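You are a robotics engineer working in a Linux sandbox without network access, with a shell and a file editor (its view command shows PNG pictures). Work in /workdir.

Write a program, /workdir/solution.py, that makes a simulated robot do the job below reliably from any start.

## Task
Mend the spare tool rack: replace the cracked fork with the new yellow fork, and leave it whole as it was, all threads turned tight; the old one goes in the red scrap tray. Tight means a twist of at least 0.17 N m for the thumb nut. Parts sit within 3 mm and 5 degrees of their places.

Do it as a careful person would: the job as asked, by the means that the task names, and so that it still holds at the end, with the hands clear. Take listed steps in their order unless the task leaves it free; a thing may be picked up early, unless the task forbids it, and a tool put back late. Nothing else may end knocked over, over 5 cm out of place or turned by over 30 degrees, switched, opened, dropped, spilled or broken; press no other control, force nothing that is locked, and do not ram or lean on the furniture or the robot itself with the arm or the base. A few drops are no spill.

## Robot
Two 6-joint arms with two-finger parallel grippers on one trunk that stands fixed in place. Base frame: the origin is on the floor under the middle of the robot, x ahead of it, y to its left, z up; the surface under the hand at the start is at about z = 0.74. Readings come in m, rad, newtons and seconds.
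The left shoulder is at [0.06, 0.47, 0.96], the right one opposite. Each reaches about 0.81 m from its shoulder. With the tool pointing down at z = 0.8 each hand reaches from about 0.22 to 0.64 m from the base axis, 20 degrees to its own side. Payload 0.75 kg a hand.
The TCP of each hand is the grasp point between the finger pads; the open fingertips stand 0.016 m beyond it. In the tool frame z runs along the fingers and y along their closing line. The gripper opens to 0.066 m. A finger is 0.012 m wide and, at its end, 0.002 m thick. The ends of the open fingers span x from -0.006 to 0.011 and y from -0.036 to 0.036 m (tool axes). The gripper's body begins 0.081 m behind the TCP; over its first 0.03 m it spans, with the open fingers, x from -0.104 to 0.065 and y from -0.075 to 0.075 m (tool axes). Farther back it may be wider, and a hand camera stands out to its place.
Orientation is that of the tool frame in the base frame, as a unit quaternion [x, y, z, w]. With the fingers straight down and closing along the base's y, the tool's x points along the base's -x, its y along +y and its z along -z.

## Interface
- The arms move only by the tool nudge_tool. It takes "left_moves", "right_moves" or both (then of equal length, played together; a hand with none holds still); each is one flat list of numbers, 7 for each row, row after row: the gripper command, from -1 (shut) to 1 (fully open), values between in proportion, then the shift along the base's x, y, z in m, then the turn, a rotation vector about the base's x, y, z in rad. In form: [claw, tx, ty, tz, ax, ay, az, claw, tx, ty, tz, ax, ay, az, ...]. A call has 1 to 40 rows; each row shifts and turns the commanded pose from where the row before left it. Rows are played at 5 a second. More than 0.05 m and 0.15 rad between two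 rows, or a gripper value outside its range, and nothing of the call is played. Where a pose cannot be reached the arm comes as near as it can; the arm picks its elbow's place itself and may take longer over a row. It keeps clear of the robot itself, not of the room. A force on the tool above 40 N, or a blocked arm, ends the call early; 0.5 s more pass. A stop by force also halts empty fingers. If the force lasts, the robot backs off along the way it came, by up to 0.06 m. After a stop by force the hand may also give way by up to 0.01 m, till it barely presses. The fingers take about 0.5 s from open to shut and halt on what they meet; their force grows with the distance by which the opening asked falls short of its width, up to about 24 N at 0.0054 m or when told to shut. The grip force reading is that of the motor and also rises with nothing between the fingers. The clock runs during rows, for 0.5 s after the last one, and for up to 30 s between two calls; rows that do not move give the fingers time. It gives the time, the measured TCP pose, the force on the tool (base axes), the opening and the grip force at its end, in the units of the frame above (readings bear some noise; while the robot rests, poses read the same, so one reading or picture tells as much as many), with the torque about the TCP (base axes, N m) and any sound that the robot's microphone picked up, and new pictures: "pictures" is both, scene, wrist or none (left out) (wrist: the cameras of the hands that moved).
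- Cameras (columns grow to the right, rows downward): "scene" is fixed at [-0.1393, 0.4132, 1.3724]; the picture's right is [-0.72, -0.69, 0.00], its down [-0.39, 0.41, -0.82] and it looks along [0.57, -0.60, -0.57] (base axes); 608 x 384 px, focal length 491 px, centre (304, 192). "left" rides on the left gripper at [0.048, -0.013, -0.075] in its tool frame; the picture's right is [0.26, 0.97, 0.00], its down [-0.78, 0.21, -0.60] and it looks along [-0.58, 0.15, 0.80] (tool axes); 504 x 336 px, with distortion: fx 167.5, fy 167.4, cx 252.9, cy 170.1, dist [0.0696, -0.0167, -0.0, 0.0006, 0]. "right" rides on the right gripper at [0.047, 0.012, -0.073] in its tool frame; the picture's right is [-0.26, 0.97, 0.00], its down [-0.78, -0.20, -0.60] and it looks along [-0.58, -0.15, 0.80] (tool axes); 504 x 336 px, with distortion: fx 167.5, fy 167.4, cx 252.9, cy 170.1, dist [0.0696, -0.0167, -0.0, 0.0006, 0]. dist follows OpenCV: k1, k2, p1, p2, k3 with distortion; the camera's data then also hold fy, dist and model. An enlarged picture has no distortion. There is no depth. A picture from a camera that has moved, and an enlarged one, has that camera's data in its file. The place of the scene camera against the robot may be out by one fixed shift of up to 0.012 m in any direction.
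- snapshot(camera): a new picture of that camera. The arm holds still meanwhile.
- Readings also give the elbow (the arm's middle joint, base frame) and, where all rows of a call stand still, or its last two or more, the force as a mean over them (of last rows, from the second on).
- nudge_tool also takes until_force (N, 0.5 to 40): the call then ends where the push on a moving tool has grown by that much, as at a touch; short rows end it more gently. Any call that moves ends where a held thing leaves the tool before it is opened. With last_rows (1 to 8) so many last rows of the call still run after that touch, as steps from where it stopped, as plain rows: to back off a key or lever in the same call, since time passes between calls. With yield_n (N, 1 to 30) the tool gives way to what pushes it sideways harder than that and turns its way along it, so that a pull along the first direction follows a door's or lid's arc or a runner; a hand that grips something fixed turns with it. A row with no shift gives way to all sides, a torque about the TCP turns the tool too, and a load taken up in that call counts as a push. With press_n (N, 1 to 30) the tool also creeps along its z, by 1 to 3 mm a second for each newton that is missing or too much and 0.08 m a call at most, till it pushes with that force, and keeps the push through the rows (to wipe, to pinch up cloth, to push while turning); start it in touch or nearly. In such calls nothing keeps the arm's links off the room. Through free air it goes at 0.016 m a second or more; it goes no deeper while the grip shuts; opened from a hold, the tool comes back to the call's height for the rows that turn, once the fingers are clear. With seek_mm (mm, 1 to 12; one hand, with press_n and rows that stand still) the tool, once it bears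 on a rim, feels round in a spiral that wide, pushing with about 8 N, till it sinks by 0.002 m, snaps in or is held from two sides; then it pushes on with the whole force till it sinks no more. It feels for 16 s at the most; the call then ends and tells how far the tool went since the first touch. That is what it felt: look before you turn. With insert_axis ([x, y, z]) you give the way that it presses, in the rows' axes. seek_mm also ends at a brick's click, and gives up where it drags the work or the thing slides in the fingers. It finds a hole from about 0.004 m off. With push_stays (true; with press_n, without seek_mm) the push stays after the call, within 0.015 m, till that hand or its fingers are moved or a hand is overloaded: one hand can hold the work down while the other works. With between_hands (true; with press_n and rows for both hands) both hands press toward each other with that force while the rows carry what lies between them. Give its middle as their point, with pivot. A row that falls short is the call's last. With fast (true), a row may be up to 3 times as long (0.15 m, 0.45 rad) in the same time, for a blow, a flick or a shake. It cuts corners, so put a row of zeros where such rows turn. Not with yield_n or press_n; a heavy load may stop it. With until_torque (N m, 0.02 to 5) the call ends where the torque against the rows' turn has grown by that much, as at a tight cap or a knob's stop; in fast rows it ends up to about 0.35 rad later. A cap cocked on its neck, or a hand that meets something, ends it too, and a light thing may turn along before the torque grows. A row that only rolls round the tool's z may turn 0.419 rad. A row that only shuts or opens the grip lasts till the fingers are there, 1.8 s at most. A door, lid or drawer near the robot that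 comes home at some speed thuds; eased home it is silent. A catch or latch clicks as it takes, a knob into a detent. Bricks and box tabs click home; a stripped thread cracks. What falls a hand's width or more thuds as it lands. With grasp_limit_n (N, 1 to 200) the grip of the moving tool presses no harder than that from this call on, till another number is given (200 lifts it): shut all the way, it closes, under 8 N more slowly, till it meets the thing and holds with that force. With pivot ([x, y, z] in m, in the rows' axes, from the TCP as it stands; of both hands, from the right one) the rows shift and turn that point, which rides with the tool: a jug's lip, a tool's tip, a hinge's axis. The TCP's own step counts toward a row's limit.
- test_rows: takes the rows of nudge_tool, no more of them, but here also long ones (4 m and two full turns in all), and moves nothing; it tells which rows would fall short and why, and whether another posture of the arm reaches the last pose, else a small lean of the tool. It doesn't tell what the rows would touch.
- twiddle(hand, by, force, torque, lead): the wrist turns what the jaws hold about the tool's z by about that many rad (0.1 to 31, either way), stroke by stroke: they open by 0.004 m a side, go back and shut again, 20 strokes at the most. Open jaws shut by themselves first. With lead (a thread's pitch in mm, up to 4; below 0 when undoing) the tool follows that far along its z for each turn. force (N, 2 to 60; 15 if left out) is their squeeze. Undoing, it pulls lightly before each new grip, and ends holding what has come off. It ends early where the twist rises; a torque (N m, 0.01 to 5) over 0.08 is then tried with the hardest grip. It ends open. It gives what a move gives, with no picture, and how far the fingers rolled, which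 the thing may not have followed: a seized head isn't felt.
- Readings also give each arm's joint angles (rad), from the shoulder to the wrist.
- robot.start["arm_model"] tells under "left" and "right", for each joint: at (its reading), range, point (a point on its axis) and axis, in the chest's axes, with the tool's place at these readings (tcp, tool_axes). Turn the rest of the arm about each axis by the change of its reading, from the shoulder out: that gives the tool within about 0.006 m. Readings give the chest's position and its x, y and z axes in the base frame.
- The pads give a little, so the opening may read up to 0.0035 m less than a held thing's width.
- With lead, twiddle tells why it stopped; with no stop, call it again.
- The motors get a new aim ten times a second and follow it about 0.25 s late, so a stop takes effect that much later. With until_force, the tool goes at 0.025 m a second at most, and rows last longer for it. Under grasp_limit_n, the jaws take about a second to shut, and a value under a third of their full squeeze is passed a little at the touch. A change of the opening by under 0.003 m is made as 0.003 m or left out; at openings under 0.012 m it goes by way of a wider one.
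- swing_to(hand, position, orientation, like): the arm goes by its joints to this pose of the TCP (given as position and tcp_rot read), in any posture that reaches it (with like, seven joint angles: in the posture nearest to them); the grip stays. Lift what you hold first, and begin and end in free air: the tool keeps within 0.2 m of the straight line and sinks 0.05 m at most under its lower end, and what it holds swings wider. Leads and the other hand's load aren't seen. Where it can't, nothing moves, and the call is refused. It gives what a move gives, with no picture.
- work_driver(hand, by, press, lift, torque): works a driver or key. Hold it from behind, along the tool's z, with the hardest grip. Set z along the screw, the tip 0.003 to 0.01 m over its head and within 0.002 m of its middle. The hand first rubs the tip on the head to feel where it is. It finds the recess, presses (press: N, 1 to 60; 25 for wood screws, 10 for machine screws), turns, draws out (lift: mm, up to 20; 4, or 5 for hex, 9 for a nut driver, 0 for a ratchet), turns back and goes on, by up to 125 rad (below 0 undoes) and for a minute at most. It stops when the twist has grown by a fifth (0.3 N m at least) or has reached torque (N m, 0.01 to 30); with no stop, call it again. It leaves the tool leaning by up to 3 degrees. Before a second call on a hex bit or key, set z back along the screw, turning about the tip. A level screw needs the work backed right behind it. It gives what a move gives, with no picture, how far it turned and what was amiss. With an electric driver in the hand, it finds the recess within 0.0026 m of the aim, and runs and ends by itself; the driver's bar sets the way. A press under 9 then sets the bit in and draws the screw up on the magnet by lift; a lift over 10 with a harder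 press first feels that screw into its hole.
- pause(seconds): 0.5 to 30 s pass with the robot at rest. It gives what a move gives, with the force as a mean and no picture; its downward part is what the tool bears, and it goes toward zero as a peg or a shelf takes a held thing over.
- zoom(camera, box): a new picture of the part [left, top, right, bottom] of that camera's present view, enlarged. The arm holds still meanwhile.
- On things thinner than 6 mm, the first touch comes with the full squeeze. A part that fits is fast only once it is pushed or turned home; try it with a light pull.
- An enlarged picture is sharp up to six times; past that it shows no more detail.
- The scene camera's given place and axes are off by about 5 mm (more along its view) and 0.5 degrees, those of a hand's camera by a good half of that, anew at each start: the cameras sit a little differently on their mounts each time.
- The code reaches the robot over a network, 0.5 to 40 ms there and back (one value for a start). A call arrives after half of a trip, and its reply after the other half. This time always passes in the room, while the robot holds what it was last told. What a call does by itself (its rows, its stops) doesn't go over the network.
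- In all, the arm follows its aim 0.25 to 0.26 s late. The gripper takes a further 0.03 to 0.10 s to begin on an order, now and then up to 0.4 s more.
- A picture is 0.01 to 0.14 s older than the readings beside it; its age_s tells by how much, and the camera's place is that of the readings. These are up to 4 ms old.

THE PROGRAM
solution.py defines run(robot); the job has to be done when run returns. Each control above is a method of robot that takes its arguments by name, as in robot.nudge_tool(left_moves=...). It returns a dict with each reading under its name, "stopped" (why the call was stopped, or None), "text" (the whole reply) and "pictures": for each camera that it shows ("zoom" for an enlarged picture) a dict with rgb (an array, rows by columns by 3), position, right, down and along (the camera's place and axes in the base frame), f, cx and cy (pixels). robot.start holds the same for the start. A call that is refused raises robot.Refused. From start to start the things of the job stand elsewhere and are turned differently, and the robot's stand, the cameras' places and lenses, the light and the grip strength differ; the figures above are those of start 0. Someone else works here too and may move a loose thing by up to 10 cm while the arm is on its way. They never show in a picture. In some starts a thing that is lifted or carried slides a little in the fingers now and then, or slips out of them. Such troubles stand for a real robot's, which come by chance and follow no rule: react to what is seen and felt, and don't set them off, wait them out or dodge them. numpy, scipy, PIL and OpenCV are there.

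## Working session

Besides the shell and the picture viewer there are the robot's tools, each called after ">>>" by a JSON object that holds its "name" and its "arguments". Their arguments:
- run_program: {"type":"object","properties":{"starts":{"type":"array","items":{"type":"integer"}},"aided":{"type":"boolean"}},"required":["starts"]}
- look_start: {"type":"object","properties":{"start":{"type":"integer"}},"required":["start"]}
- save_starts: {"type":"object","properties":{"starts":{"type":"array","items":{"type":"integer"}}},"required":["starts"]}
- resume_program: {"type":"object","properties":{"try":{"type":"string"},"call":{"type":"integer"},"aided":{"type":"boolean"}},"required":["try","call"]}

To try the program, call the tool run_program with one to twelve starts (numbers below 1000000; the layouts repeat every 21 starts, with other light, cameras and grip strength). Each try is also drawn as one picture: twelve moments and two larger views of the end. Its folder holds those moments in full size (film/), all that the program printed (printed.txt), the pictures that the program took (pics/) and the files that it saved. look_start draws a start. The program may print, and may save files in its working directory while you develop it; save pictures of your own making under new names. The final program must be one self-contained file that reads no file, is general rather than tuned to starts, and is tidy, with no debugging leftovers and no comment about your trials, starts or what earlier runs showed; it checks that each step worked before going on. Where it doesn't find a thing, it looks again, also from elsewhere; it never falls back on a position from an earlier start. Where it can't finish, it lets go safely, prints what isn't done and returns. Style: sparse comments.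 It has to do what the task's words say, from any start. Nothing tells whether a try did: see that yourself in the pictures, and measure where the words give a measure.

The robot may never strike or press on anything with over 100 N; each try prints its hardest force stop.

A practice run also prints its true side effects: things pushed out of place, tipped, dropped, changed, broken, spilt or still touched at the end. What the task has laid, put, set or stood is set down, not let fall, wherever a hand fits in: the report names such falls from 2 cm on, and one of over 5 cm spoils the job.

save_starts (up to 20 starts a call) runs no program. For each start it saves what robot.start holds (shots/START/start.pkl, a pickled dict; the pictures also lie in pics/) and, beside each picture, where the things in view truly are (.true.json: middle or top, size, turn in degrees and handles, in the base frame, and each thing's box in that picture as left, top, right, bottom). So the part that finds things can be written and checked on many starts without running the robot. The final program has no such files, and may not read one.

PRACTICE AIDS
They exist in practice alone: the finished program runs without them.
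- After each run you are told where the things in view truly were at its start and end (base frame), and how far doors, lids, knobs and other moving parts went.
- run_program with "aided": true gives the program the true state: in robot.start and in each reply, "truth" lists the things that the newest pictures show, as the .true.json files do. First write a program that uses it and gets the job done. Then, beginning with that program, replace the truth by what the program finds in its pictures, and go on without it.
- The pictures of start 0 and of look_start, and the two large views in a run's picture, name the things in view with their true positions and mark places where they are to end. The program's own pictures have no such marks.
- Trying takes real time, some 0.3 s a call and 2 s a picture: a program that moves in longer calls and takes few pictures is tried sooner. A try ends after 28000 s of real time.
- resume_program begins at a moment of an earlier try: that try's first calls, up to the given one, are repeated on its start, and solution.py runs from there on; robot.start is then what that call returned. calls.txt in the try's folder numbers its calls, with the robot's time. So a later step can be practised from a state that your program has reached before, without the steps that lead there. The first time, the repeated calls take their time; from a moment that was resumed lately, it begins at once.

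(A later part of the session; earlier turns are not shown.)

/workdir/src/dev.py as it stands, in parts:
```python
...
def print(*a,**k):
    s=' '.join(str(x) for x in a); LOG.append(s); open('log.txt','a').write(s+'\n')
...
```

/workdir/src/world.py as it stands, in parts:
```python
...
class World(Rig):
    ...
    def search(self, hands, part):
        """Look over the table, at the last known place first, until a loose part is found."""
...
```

>>> {"name": "resume_program", "arguments": {"try": "036_start102", "call": 1069, "aided": true}}

```text
start 102: the program ran to its end; ended at 2738 s after 458 calls; force stops 0; side effects: none; picture: runs/041_start102/film.png
truly, at the start (base frame, m): yellow fork middle [0.497, 0.112, 0.849], turned 90.0 degrees; clamp strip middle [0.515, 0.112, 0.858], turned -90.0 degrees; spare tool holder middle [0.458, 0.112, 0.849], turned -90.0 degrees; yellow fork middle [0.393, 0.063, 0.744], turned -41.0 degrees; clamp strip middle [0.515, 0.003, 0.858], turned -90.0 degrees; spare tool holder middle [0.458, 0.003, 0.849], turned -90.0 degrees; yellow fork middle [0.497, -0.105, 0.849], turned 90.0 degrees; clamp strip middle [0.515, -0.105, 0.858], turned -90.0 degrees; spare tool holder middle [0.458, -0.105, 0.849], turned -90.0 degrees; thumb nut middle [0.515, 0.134, 0.869], turned -90.0 degrees; thumb nut middle [0.515, 0.09, 0.869], turned -90.0 degrees; thumb nut middle [0.515, 0.025, 0.869], turned -90.0 degrees; thumb nut middle [0.515, -0.019, 0.869], turned -90.0 degrees; thumb nut middle [0.515, -0.083, 0.869], turned -90.0 degrees; thumb nut middle [0.515, -0.127, 0.869], turned -90.0 degrees; cracked fork middle [0.497, 0.003, 0.849], turned 90.0 degrees
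truly, at the end (base frame, m): yellow fork middle [0.497, 0.112, 0.849], turned 90.0 degrees; clamp strip middle [0.515, 0.112, 0.858], turned -90.0 degrees; spare tool holder middle [0.458, 0.112, 0.849], turned -90.0 degrees; yellow fork middle [0.498, 0.004, 0.849], turned 90.0 degrees; clamp strip middle [0.516, 0.004, 0.858], turned -90.0 degrees; spare tool holder middle [0.453, 0.004, 0.849], turned -84.0 degrees; yellow fork middle [0.497, -0.105, 0.849], turned 90.0 degrees; clamp strip middle [0.515, -0.105, 0.858], turned -90.0 degrees; spare tool holder middle [0.458, -0.105, 0.849], turned -90.0 degrees; thumb nut middle [0.515, 0.134, 0.869], turned -90.0 degrees; thumb nut middle [0.515, 0.09, 0.869], turned -90.0 degrees; thumb nut middle [0.515, 0.025, 0.869], turned 32.0 degrees; thumb nut middle [0.515, -0.019, 0.869], turned -27.0 degrees; thumb nut middle [0.515, -0.083, 0.869], turned -90.0 degrees; thumb nut middle [0.515, -0.127, 0.869], turned -90.0 degrees; cracked fork middle [0.403, -0.275, 0.748], turned -91.0 degrees
Gone('the tool holder is lost') | cpu 66
```

```bash
cd /workdir; cat > pushes.py <<'E'
import sys,re
cur=[]
for l in open(sys.argv[1]):
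    m=re.search(r'push (-?\d) ([\d.]+) +\[ *(\S+)',l)
    if m: cur.append(m.groups())
    elif 'hand:' in l: print('  STOP',l[:90].strip())
    else:
        if cur: print('  side',cur[0][0],' '.join(f'{f}:{d}' for s,f,d in cur[-6:])); cur=[]
        if re.search(r'true (yaw|-0.0[78]|back)|pull \d|not ',l): print(re.sub(r' +',' ',l.strip())[:170])
E
python3 pushes.py runs/041_start102/log.txt
```

```text
  side 0 1.5:3.6 1.5:0.6 3.0:0.4 4.5:1. 6.0:0.8 7.5:0.5
  side -1 0.0:0.7 1.5:0.2 3.0:0.7 4.5:0.6 6.0:0.5 7.5:0.6
  side 1 3.0:0.6 4.5:1.5 4.5:0.5 6.0:1.1 6.0:0.6 7.5:-0.
  side -1 0:1.7 0.0:2.3 0.0:-0. 1.5:0.3 3.0:0.2 4.5:13.7
  side 0 0:0.9 1.5:6.7 1.5:5.5 1.5:0.1 3.0:0.2
1180 2222 true yaw -0.5 [0. 0. 0.] [0. 0. 0.] w39.8 | [-56.3 0. 4. ] [0. 0. 0.] | ['[-56. 1. 4.] yaw -180 tilt 180']
1193 2242 pull 0 [-27.4 -0.2 0.1] [ 0. -0.5 0.1] w30.0
1216 2272 true -0.086 [-0.5 0.1 -1.1] [-0.1 0.1 0.2] w30.0 | [-86.5 0. 4.4] [-0.1 0.1 0.2] | ['[-86. 1. 4.] yaw -180 tilt 180']
1218 2274 true -0.082 [-1. 0. -0.9] [-0.1 0.1 0.2] w30.0 | [-83. -0. 4.6] [-0.1 0.1 0.2] | ['[-83. 1. 4.] yaw -180 tilt 180']
1220 2275 true -0.079 [-2.7 0.1 -1.8] [-0.2 0.2 0.3] w30.0 | [-81.8 -0. 3.7] [-0.2 0.2 0.3] | ['[-82. 1. 4.] yaw -180 tilt 180']
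1226 2283 true back [0. 0. 0.] [0. 0. 0.] w49.9 | [-80.9 0. 4. ] [0. 0. 0.] | ['[-81. 1. 4.] yaw -180 tilt 180']
  side 0 1.5:0.8 3.0:0.4 4.5:1. 6.0:0.9 7.5:1.4 7.5:0.9
  side -1 1.5:1.1 1.5:0.2 3.0:0.3 4.5:0.9 6.0:0.9 7.5:39.8
  side 0 0.0:1.7 0.0:0.6 1.5:4.7 1.5:1.9 1.5:0.4 3.0:0.2
1300 2387 true yaw 29.0 [0. 0. 0.] [0. 0. 0.] w40.2 | [-56.2 0. 4. ] [0. 0. 0.] | ['[-56. 1. 4.] yaw -151 tilt 180']
1318 2423 true yaw -0.5 [0. 0. 0.] [0. 0. 0.] w40.6 | [-56.4 0. 4. ] [0. 0. 0.] | ['[-56. 0. 4.] yaw -180 tilt 180']
1335 2448 pull 0 [-27.8 -0.2 0.7] [-0.2 -0.7 0.1] w29.6
1355 2474 true -0.086 [-0.4 -1. -0.4] [-0.1 0. -0.2] w29.6 | [-86.4 -1. 5.1] [-0.1 0. -0.2] | ['[-86. 0. 5.] yaw 179 tilt 178']
1357 2475 true -0.082 [-0.4 0.1 0.1] [-0.3 -0. 0.1] w29.6 | [-82.4 0. 5.6] [-0.3 -0. 0.1] | ['[-82. 1. 5.] yaw -180 tilt 178']
1359 2476 true -0.079 [-2.2 0.6 -0.5] [-0.7 -0.1 0.4] w29.6 | [-81.1 0.4 5. ] [-0.7 -0.1 0.4] | ['[-81. 1. 4.] yaw -180 tilt 179']
1365 2486 true back [0. 0. 0.] [0. 0. 0.] w49.5 | [-80.8 0. 4. ] [0. 0. 0.] | ['[-81. 1. 4.] yaw -180 tilt 180']
  side 1 3.0:1.2 3.0:0.5 4.5:0.7 6.0:1.6 6.0:0.6 7.5:0.7
  side -1 0.0:0. 1.5:0.3 3.0:0.3 4.5:0.8 6.0:0.5 7.5:0.6
  side 0 0.0:0.5 1.5:0.4 3.0:0.4 4.5:0.4 6.0:0.4 7.5:0.2
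  side -1 0.0:0.1 1.5:0.3 3.0:0.1 4.5:0.2 6.0:0.2 7.5:0.1
  side 0 1.5:1.7 1.5:1.5 1.5:6.4 1.5:2.4 1.5:0.6 3.0:0.3
1479 2646 true yaw 29.5 [0. 0. 0.] [0. 0. 0.] w40.2 | [-56.2 0. 4. ] [0. 0. 0.] | ['[-56. 1. 4.] yaw -150 tilt 180']
1501 2687 true yaw 0.5 [0. 0. 0.] [0. 0. 0.] w40.6 | [-57.8 0.6 4. ] [0. 0. 0.] | ['[-57. 1. 4.] yaw -179 tilt 180']
1513 2706 pull 0 [-20.8 -3.7 6.2] [ 0. -1.1 -0.8] w25.0
1514 2708 pull 3 [-22.8 -3. 6.4] [ 0.1 -1.2 -0.8] w25.0
  STOP right hand: stopped in row 5 (right hand): the held thing left the tool; the commanded pos
the tool holder is not where it should be
<run_path>.Lost: the tool holder is not where it should be
```

```bash
cd /workdir && ls && wc -l src/*.py
```

```text
build.py
logsum.py
mk.sh
mont.py
ov.py
pic.py
pics
pushes.py
rect.py
res.py
runs
servo.py
shots
solution.py
src
start0
sub.py
truths.txt
twists.py
   150 src/arm.py
    26 src/dbg.py
    41 src/dev.py
   137 src/eye.py
    58 src/find.py
    48 src/head.py
   941 src/job.py
    30 src/kin.py
    11 src/main.py
     6 src/main_dev.py
    20 src/main_tip.py
    26 src/mock.py
    64 src/model.py
    10 src/ovl.py
   107 src/plan.py
    62 src/sim.py
   278 src/vis.py
   290 src/world.py
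  2305 total
```

```bash
cd /workdir && cat src/job.py | sed -n 1,520p
```

```text
from world import *

STUD_TOP, THREAD_TOP, LEAD, TIGHT = .028, .0232, .001, .25
# The fingers settle on the nut's ribs, so it turns by whole notches (degrees).
NOTCH, SIDE_TILT, NUT_OPENING, HOLDER_WEIGHT = 45, 5, .034, 4.5
LOOSE, IN_HAND = spread_of(.005, .005, .003, .015, .015, .06), spread_of(.003, .001, .003, .05, .1, .03)
ON_STUD, IN_FORK = spread_of(.0003, .0003, .003, .002, .002, .002), spread_of(.008, .001, .001, .01, .03, .001)
HANGING = spread_of(.005, .005, .004, .04, .04, .001)
PROBES = [(0, 0), (0, 0), (1.5, 0), (-1.5, 0), (0, 1.5), (0, -1.5), (3, 0), (-3, 0), (2, 2), (-2, -2), (2, -2), (-2, 2)]


def azimuth_of(T):
    return np.arctan2(-T[0, 1], T[1, 1])


class Job(World):
    def __init__(self, robot):
        super().__init__(robot)
        self.worker = self.helper = None
        self.sides = cycle((0, -1, 1, -1))

    def assign_hands(self):
        left, right = [self.lever(hand, shift()) for hand in self.hands]
        self.worker = self.hands[0] if left < right - .04 else self.hands[1]
        self.helper = self.other(self.worker)
        for nut in self.nuts:
            nut.stroke = self.plan_strokes(nut)

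    def lever(self, hand, T):
        return np.linalg.norm((apply(twist(hand.x[:6]) @ hand.base, hand.shoulder) - T[:3, 3])[:2])

    def free_hands(self, but=None):
        return [hand for hand in (self.worker, self.helper) if self.in_hand(hand) in (None, but)]

    def ease(self, T, grasp, room):
        return room.rate(grasp.hand, [raised(T @ grasp.T, .03), T @ grasp.T], grasp.opening)

    def station_room(self, *skip):
        return self.room(self.worker, self.old, self.new, self.strip, self.holder, *skip, alone=True)

    def rack_options(self, part):
        """The grasps in which the working hand serves the part's place on the rack, the least tilted first."""
        if part in self.nuts:
            return [part.grasp(self.worker, part.stroke[0], a) for a in part.turns]
        room = self.station_room(*self.nuts)
        scores = {t: min(self.ease(part.home, part.grasp(self.worker, t), room), .7) for t in range(12, 44, 2)}
        if not max(scores.values()):
            raise Trouble(f'the place of the {part.name} is out of reach')
        tilts = [t for t in scores if scores[t] >= max(scores.values())]
        return [part.grasp(self.worker, t, a) for t in tilts[:10:3] for a in part.turns]

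    def rooms(self, part, later=False):
        gone = [p for p in self.parts if p.mounted and later and part is self.new]
        return {hand: self.room(hand, part, *gone, alone=self.holder.hand is not self.other(hand)) for hand in self.hands}

    def best_grasp(self, T, options, rooms):
        best = 0., None
        for grasp in options:
            best = max(best, (self.ease(T, grasp, rooms[grasp.hand]), grasp), key=first)
            if best[0] >= 1:
                break
        return best

    def any_grasps(self, part, hands):
        """Ways to take a part off the table, the surest first; a fork may also be taken by one of its arms."""
        tilts = 12, 0, 24, -15, 36, -30, 46
        if part not in (self.old, self.new):
            return [part.grasp(hand, tilt, a) for tilt in tilts for a in part.turns for hand in hands]
        leans = [tool((0, 0, 0), a, tilt) for tilt in tilts for a in (0, 180)]
        arms = [(shift(-.054 + .014 * min(L[0, 2], 0), y, .005) @ L, .013) for L in leans for y in (-.0255, .0255)]
        across = [(shift(x, 0, .0045) @ L, part.width) for L in leans for x in (-.01, -.035, .015)]
        return [Grasp(hand, *way) for way in arms + across for hand in hands]

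    def places(self, part):
        """Clear poses on the table for a part, the handiest first, each with how clear it is."""
        things = Room([item for item in self.items(lambda p: p is not part and not p.hold) if item[0] is not TABLE_TOP])
        outline, side = points_of(part.items()), self.worker.sign
        outline = outline[outline[:, 2] < .001]
        centre, wish = (outline.min(0) + outline.max(0)) / 2, np.array([-.17, -.08 * side])
        grid = [np.array([x, y + self.middle]) for x in np.arange(-.205, 0, .02) for y in np.arange(-.24, .32, .02)]
        for place, a in product(sorted(grid, key=lambda p: np.linalg.norm((p - wish) * (2.5, 1))),
                                sorted(range(-180, 180, 20), key=lambda a: abs(a - 30 * side))):
            T = shift(*place, TABLE_Z) @ turn(z=np.radians(a)) @ shift(*-centre)
            P = apply(T, outline)
            clear = min((things.distance(P).min() - .005) / .02, 1)
            if clear > 0 and P[:, 0].min() > -.235 and P[:, 1].max() < .33 + self.middle:
                yield clear, T

    def free_place(self, part, options=()):
        """A place to put a held part down, where one of the options can take it again."""
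        grasp, best = part.hold._replace(T=off_the_table(part.hold.T)), (0., None)
        room, rooms = self.room(grasp.hand, part), self.rooms(part, True)
        for k, (score, T) in enumerate(self.places(part)):
            if score > best[0]:
                score = min(score, self.ease(T, grasp, room))
            if score > best[0] and options:
                score = min(score, self.best_grasp(T, options, rooms)[0])
            best = max(best, (score, T), key=first)
            if best[0] >= max(1 - k / 2000, .5):
                break
        if options and best[0] < .45:
            return self.free_place(part)
        if not best[0]:
            raise Trouble(f'there is no free place for the {part.name}')
        return best[1]

    def sight_rack(self, hand):
        if not (self.look(hand) or self.look(hand, .4)):
            raise Trouble(f'the {hand.name} camera has lost the rack')

    def sight(self, hand, part):
        """Bring the hand's and the part's poses into agreement with a picture."""
        if part.mounted:
            return self.sight_rack(hand)
        T, share = self.measure(hand, part, LOOSE)
        if share < .6:
            if part is self.tray or not self.spot(hand, part, hand.look(FULL)):
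                raise Lost(part)
            return
        part.T = T

    def inspect(self, part, firm=True):
        """Measure anew how a part lies in the fingers."""
        T, share = self.measure(part.hand, part, IN_HAND, .008, firm)
        seen = share > (.4 if part is self.holder else .5)
        if seen:
            part.hold = part.hold._replace(T=inv(T) @ part.hand.tip)
        return seen

    def approach(self, hand, T, width):
        """Travel to T, or as far back along the fingers as there is room for."""
        room = self.room(hand)
        for ahead in (0, .015, .03, .045):
            if room.rate(hand, [T @ shift(z=ahead)], width) > .3:
                break
        else:
            ahead = 0
        self.travel(hand, T @ shift(z=ahead), width)

    def take(self, part, grasp):
        hand, hover = grasp.hand, part.height + .005 - grasp.T[2, 3]
        self.make_way(hand)
        for attempt in range(6):
            before = part.T
            for back in (.06, .025, 0)[min(attempt, 1):]:
                G = raised(part.T @ grasp.T, hover) @ shift(z=-back)
                if back:
                    self.approach(hand, G, grasp.opening)
                else:
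                    hand.settle(G, .001)
                self.sight(hand, part)
                if gap(before, part.T)[0] > .02 or gap(before, part.T)[1] > .2:
                    return False
            G = part.T @ grasp.T
            hand.sink(raised(G, hover - .001))
            hand.move(G, .003)
            self.note('down', hand, G, part)
            if hand.tip[2, 3] - G[2, 3] < .0035:
                hand.settle(G, .0012, tries=2)
                if abs(hand.grip(0) - grasp.width + .0005) < .003:
                    self.attach(part, grasp)
                    return True
                hand.grip(grasp.opening)
            hand.move(raised(hand.tip, .02), .005)
        raise Trouble(f'the fingers do not get hold of the {part.name}')

    def attach(self, part, grasp):
        miss = inv(grasp.T) @ inv(part.T) @ grasp.hand.tip
        miss[1, 3] = 0
        part.hold = grasp._replace(T=grasp.T @ miss)

    def lift(self, part):
        hand, start, width, push = part.hand, part.hand.tip, part.hand.width, 0
        top, risen = STUD_TOP + .008 - part.T[2, 3] if part.mounted else .012, 0.
        while risen < top - .005:
            if push > 6:
                raise Trouble(f'the {part.name} is stuck')
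            hand.move(raised(start, min(risen + .013, top)), .003 if part.mounted else .006, force=(0, 0, push))
            self.check_hold(hand)
            self.note('lift', hand, start, part)
            if part.mounted and hand.width < width - .0025:
                raise Trouble(f'a finger has slid off the {part.name}')
            before, risen = risen, hand.tip[2, 3] - start[2, 3]
            push += 3 * (risen < before + .003)
        self.inspect(part, part.mounted)
        part.mounted = False
        self.note('held', hand, start, part)

    def aim(self, part, T):
        """The hand's pose that brings a held part to T, pitched as little as its reach demands."""
        for pitch in (0, -2, 2, -4, 4, -7, 7, -10, 10, -15, 15, -22, 22):
            G = off_the_table(T @ part.hold.T) @ turn(y=np.radians(pitch))
            if all(part.hand.joints(raised(G, h)) is not None for h in (-.004, .03)):
                return G
        raise Trouble(f'the place for the {part.name} is out of reach')

    def lower(self, hand, G, depth):
        """Let the hand down from G by up to depth; True if it comes to rest on something."""
        for drop in np.arange(.004, depth + .008, .004):
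            before = hand.tip[2, 3]
            hand.move(raised(G, -drop), .004)
            self.check_hold(hand)
            if hand.tip[2, 3] > max(G[2, 3] - drop + .004, before - .0015):
                return True
        return False

    def release(self, part):
        grasp = part.hold
        grasp.hand.relax()
        part.T, part.hold = part.T if part.mounted else part.pose, None
        grasp.hand.grip(grasp.opening)

    def set_down(self, part, T):
        """Put a held part down at T; False if something is in the way."""
        hand, clear = part.hand, .03 if T[2, 3] < TABLE_Z + .001 else .045
        self.make_way(hand)
        self.travel(hand, raised(self.aim(part, T), clear))
        self.inspect(part, False)
        G = self.aim(part, T)
        hand.settle(raised(G, clear - .018), .002)
        touched = self.lower(hand, raised(G, clear - .018), clear)
        self.note(f'set {touched}', hand, G, part)
        if hand.tip[2, 3] > G[2, 3] + .007:
            hand.move(raised(G, clear), .006)
            return False
        self.release(part)
        part.T = level(part.T, min(T[2, 3], TABLE_Z + .002))
        hand.move(raised(G, clear), .006)
        self.sight(hand, part)
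        self.note('lies', hand, G, part)
        return True

    def persist(self, step, *arguments):
        """Repeat a step until it says that it is done, finding again what gets lost on the way."""
        setbacks = 0
        for _ in range(14):
            try:
                if step(*arguments):
                    return
            except Lost as lost:
                print(lost)
                self.recover(lost.part)
            except Gone:
                raise
            except Trouble as trouble:
                setbacks += 1
                if setbacks > 2:
                    raise
                print(trouble)
                self.regroup()
        raise Trouble(f'{step.__name__} fails time and again')

    def recover(self, part):
        if part is self.holder:
            if not part.mounted:
                raise Gone('the tool holder is lost')
            part.T = part.home
            return self.back_off(self.worker)
        near = part.home is not None and np.linalg.norm((part.T - part.home)[:2, 3]) < .03
        part.mounted = False
        if not (near and self.on_studs(part)):
            self.search(self.free_hands() or [self.worker], part)

    def on_studs(self, part):
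        """True if a close look shows the part on its studs."""
        hand, last, grasp = self.worker, part.T, self.rack_options(part)[0]
        part.T = part.home
        G = part.grasp(hand, *part.stroke[:2]).T if part in self.nuts else grasp.T
        self.make_way(hand)
        self.travel(hand, shift(*part.home[:2, 3], STUD_TOP + .008) @ G @ shift(z=-.02), OPEN)
        self.sight_rack(hand)
        best = .5, last
        for z in np.linspace(part.home[2, 3], THREAD_TOP, 3) if part in self.nuts else [part.home[2, 3]]:
            part.T = shift(*part.home[:2, 3], z)
            T, share = self.measure(hand, part, ON_STUD, firm=True)
            best = max(best, (share * (abs(T[2, 3] - z) < .003), part.T), key=first)
        part.T, part.mounted = best[1], best[1] is not last
        return part.mounted

    def back_off(self, hand):
        """Take a hand off the work, leaving there what is not yet free of it."""
        part = self.in_hand(hand)
        if part and part.mounted:
            self.release(part)
        elif not part:
            hand.relax()
            hand.grip(min(hand.width + .012, OPEN))
        hand.move(hand.tip @ shift(z=-.04), .008)

    def regroup(self):
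        if self.holder.hand is not self.worker:
            self.back_off(self.worker)
            self.survey(self.worker, 2)
        for part in self.parts:
            if part.hold and part is not self.holder:
                self.park(part)

    def stage(self, part, options):
        """True once the loose part lies where one of the options can take it; else moves it toward such a place."""
        now, later = self.rooms(part), self.rooms(part, True)
        score = self.best_grasp(part.T, options, later)[0]
        if score > .4:
            return True
        goals = [T for clear, T in islice(self.places(part), 0, None, 5)
                 if clear > .5 and self.best_grasp(T, options, later)[0] > .5][:120]
        grasps = self.any_grasps(part, self.free_hands())
        onward = [grasp for grasp in grasps if any(self.ease(T, grasp, now[grasp.hand]) > .5 for T in goals)]
        other, grasp = self.best_grasp(part.T, onward, now)
        detour = self.best_grasp(part.T, grasps, now)
        if other < min(.4, detour[0] - .1):
            (other, grasp), options = detour, onward
        if max(score, other) < .25 and part in (self.old, self.new) and self.drag(part):
            return False
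        if score >= other * bool(onward):
            if score:
                return True
            raise Trouble(f'the {part.name} lies out of reach')
        if self.take(part, grasp):
            self.lift(part)
            self.park(part, options)
        return False

    def drag(self, fork):
        """Draw a fork into the open with the shut fingertips, between its arms or on its plate; False if out of reach."""
        rooms, best = self.rooms(fork), (0.,)
        outward = np.copysign(1, -.17 - apply(fork.T, (-.03, 0, 0))[0])
        pulls = [shift(outward * d * np.cos(a), d * np.sin(a)) for d in (.055, .035) for a in (0, .8, -.8)]
        for x, pull, tilt, a, hand in product((SEAT_X, -.01, .015), pulls, (15, 25, 35, 45),
                                              (0, 25, 50, -25, 80, -45), self.free_hands()):
            T = tool(apply(fork.T, (x, 0, .006)), a * hand.sign, tilt)
            if best[0] < .55 and (x > SEAT_X or fork.T[:3, 0] @ pull[:3, 3] > -.6 * np.linalg.norm(pull[:3, 3])):
                best = max(best, (rooms[hand].rate(hand, [T, raised(T, .03), pull @ T], 0), hand, x, T, pull), key=first)
        if not best[0]:
            return False
        _, hand, x, T, pull = best
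        self.make_way(hand)
        self.travel(hand, raised(T, .025) @ shift(z=-.02), .04)
        self.sight(hand, fork)
        point = apply(fork.T, (x, 0, .006))
        if np.linalg.norm(point - T[:3, 3]) < .015:
            T = pose(T[:3, :3], point)
            hand.grip(.003)
            hand.settle(raised(T, .012), .002)
            hand.move(T, .003, force=(0, 0, -3 * (x > SEAT_X)))
            hand.move(pull @ T, .003, force=(0, 0, -3 * (x > SEAT_X)))
            hand.move(raised(hand.tip, .03), .006)
            self.search(self.free_hands(), fork)
        return True

    def fetch(self, part, options):
        """True once the part is held in one of these grasps; a nut that has tipped over is stood up first."""
        ways = lambda: part.tipping_grasps(self.free_hands(part)) if part.lie else options
        if not part.hold:
            if not (self.stage(part, ways()) and self.take(part, self.best_grasp(part.T, ways(), self.rooms(part))[1])):
                return False
            self.lift(part)
            if part.lie:
                part.tip_up()
                self.park(part, ways())
        return bool(part.hold)

    def park(self, part, options=()):
        for _ in range(3):
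            if not part.hold or self.set_down(part, self.free_place(part, options)):
                return True
            self.take_stock(part.hand)
        raise Trouble(f'the {part.name} cannot be put down')

    def take_stock(self, hand):
        """Find again all that lies on the table."""
        for part in self.parts:
            if not (part.mounted or part.hold):
                self.search(self.free_hands() or [hand], part)

    def dismount(self, part):
        """Take a part off the studs and put it aside."""
        if part.mounted and part in self.nuts:
            self.unscrew(part)
        elif part.mounted and self.take(part, self.rack_options(part)[0]):
            self.lift(part)
        if part.mounted:
            return False
        return self.put_away() if part is self.old else self.park(part, self.rack_options(part))

    def put_on(self, part, seat, yaw=0.):
        """Lower a held part over the studs until it rests at the height of its seat."""
        hand, over, misses = part.hand, shift(*part.home[:2, 3], STUD_TOP + .004) @ turn(z=yaw), 0
        self.make_way(hand)
        if gap(hand.tip, self.aim(part, over))[0] > .02:
            self.travel(hand, raised(self.aim(part, over), .02))
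            self.look(hand)
        hand.settle(raised(self.aim(part, over), .005), .002)
        for _ in range(20):
            self.sight_rack(hand)
            self.inspect(part)
            G = shift(*np.multiply(PROBES[misses % len(PROBES)], MM)) @ self.aim(part, over)
            hand.sink(G)
            self.note('over', hand, G, part)
            self.lower(hand, G, over[2, 3] - seat + .004)
            self.note('probe', hand, G, part)
            if part.pose[2, 3] < min(seat + .0035, (seat + STUD_TOP) / 2):
                return
            misses += np.linalg.norm((hand.tip - G)[:2, 3]) < .001
            hand.move(raised(G, .005), .003)
        raise Trouble(f'the {part.name} does not go onto the studs')

    def mount(self, part):
        if part.mounted:
            return True
        if not self.fetch(part, self.rack_options(part)):
            return False
        hand = part.hand
        self.put_on(part, part.home[2, 3], np.pi * (abs(azimuth_of(part.hold.T)) > np.pi / 2))
        self.release(part)
        part.T, part.mounted = part.home, True
        hand.move(raised(hand.tip, STUD_TOP + .008 - hand.tip[2, 3]), .004)
        self.sight_rack(hand)
        T, share = self.measure(hand, part, LOOSE, firm=True)
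        self.note('lies', hand, hand.tip, part)
        if share < .4 or gap(T, part.home)[0] > .006:
            raise Lost(part)
        return True

    def plan_strokes(self, nut):
        """Tilt, middle azimuth, half swing and half roll of the stroke that turns this nut by the most notches."""
        hand, room = self.worker, self.station_room(nut)

        def free(stroke, phase, bend):
            poses = [self.nut_pose(nut, stroke, phase, z) for z in (nut.home[2, 3], STUD_TOP + .003)]
            return room.rate(hand, poses, NUT_OPENING) > .35 and hand.joints(poses[0])[2] > LIMITS[2, 0] + bend

        azimuths = np.arange(-96, 97, 6) + 30 * hand.sign
        for bend in (.28, .18, .07):
            best = 0, None
            for tilt in range(4, 42, 2):
                ok = np.flatnonzero(np.diff([0] + [free((tilt, a, 0, 0), 0, bend) for a in azimuths] + [0])).reshape(-1, 2)
                if not len(ok) or best[0] == 4:
                    continue
                low, high = azimuths[max(ok, key=np.diff) - (0, 1)]
                most = np.degrees(np.arcsin(min(np.sin(np.radians(SIDE_TILT)) / np.sin(np.radians(tilt)), 1)))
                for notches in range(best[0] + 1, 5):
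                    swing = min(high - low, notches * NOTCH) / 2
                    plan = tilt, (low + high) / 2, swing, notches * NOTCH / 2 - swing
                    if swing >= 15 and plan[3] <= most and all(free(plan, s, bend) for s in (-1, -.5, .5, 1)):
                        best = notches, plan
            if best[0]:
                return best[1]
        raise Trouble('a thumb nut is out of reach')

    def nut_pose(self, nut, plan, phase, z=None):
        tilt, azimuth, swing, roll = plan
        z = nut.T[2, 3] if z is None else z
        return shift(*nut.home[:2, 3], z) @ nut.grasp(self.worker, tilt, azimuth + phase * swing).T @ turn(z=-np.radians(phase * roll))

    def sweep(self, nut, plan, start, end, width, step=8., **options):
        n = int(abs(end - start) * (plan[2] + plan[3]) / step) + 1
        poses = [self.nut_pose(nut, plan, s) for s in np.linspace(start, end, n + 1)[1:]]
        return self.worker.follow(self.worker.path(poses), width=width, rest=1, **options)

    def reach_nut(self, nut, plan):
        hand = self.worker
        self.make_way(hand)
        self.travel(hand, self.nut_pose(nut, plan, 0, STUD_TOP + .012) @ shift(z=-.03), NUT_OPENING)
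        self.sight(hand, nut)
        hand.settle(self.nut_pose(nut, plan, 0) @ shift(z=-.018), .0015)
        self.sight(hand, nut)
        T, share = self.measure(hand, nut, ON_STUD, firm=True)
        if share < .4:
            raise Lost(nut)
        self.screw(nut, np.clip(nut.T[2, 3], T[2, 3] - .0015, T[2, 3] + .0015))
        hand.settle(self.nut_pose(nut, plan, 0))

    def screw(self, nut, z):
        nut.T = shift(*nut.home[:2, 3], np.clip(z, nut.home[2, 3], THREAD_TOP))

    def leave_nut(self):
        hand = self.worker
        hand.relax()
        hand.grip(NUT_OPENING)
        hand.move(raised(hand.tip, .025), .006)

    def wind_back(self, nut, plan, start, end):
        """Go back with open fingers; True if the hand ends at the right height."""
        hand, T = self.worker, self.nut_pose(nut, plan, end)
        self.sweep(nut, plan, start, end, NUT_OPENING, 12.)
        hand.settle(T, .0015, tries=3)
        hand.settle(T, .003, tries=4)
        self.note('ready', hand, T, nut)
        return abs(hand.tip[2, 3] - T[2, 3]) < .003

    def turn_nut(self, nut, plan, start, end):
        """Turn the nut with shut fingers; False if the hand is stopped or loses it."""
        done = self.sweep(nut, plan, start, end, 0)
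        self.screw(nut, nut.T[2, 3] + round((end - start) * (plan[2] + plan[3]) / NOTCH) * NOTCH / 360 * LEAD)
        self.note('turned', self.worker, self.nut_pose(nut, plan, end), nut)
        return done and self.worker.width > nut.width - .004

    def comes_off(self, nut):
        hand, start = self.worker, self.worker.tip
        for height in (.004, .007):
            hand.move(raised(start, height), .005)
            self.note('pulled', hand, start, nut)
            if hand.tip[2, 3] > start[2, 3] + .003:
                return True
        hand.move(start, .005)
        return False

    def unscrew(self, nut):
        """Turn the nut up its stud until a light pull takes it off."""
        hand, plan, phase, nut.tight = self.worker, nut.stroke, 0, False
        self.note(f'plan {plan}', hand, hand.tip, nut)
        self.reach_nut(nut, plan)
        for _ in range(int(9 * 180 / (plan[2] + plan[3]))):
            self.wind_back(nut, plan, phase, -1)
            phase, height = 1, hand.tip[2, 3]
            if not self.turn_nut(nut, plan, -1, 1):
                break
            risen = hand.tip[2, 3] - height
            held = Grasp(hand, inv(raised(nut.T, max(risen, 0))) @ hand.tip, nut.width)
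            if risen > .003 or nut.T[2, 3] > THREAD_TOP - .0001 and self.comes_off(nut):
```

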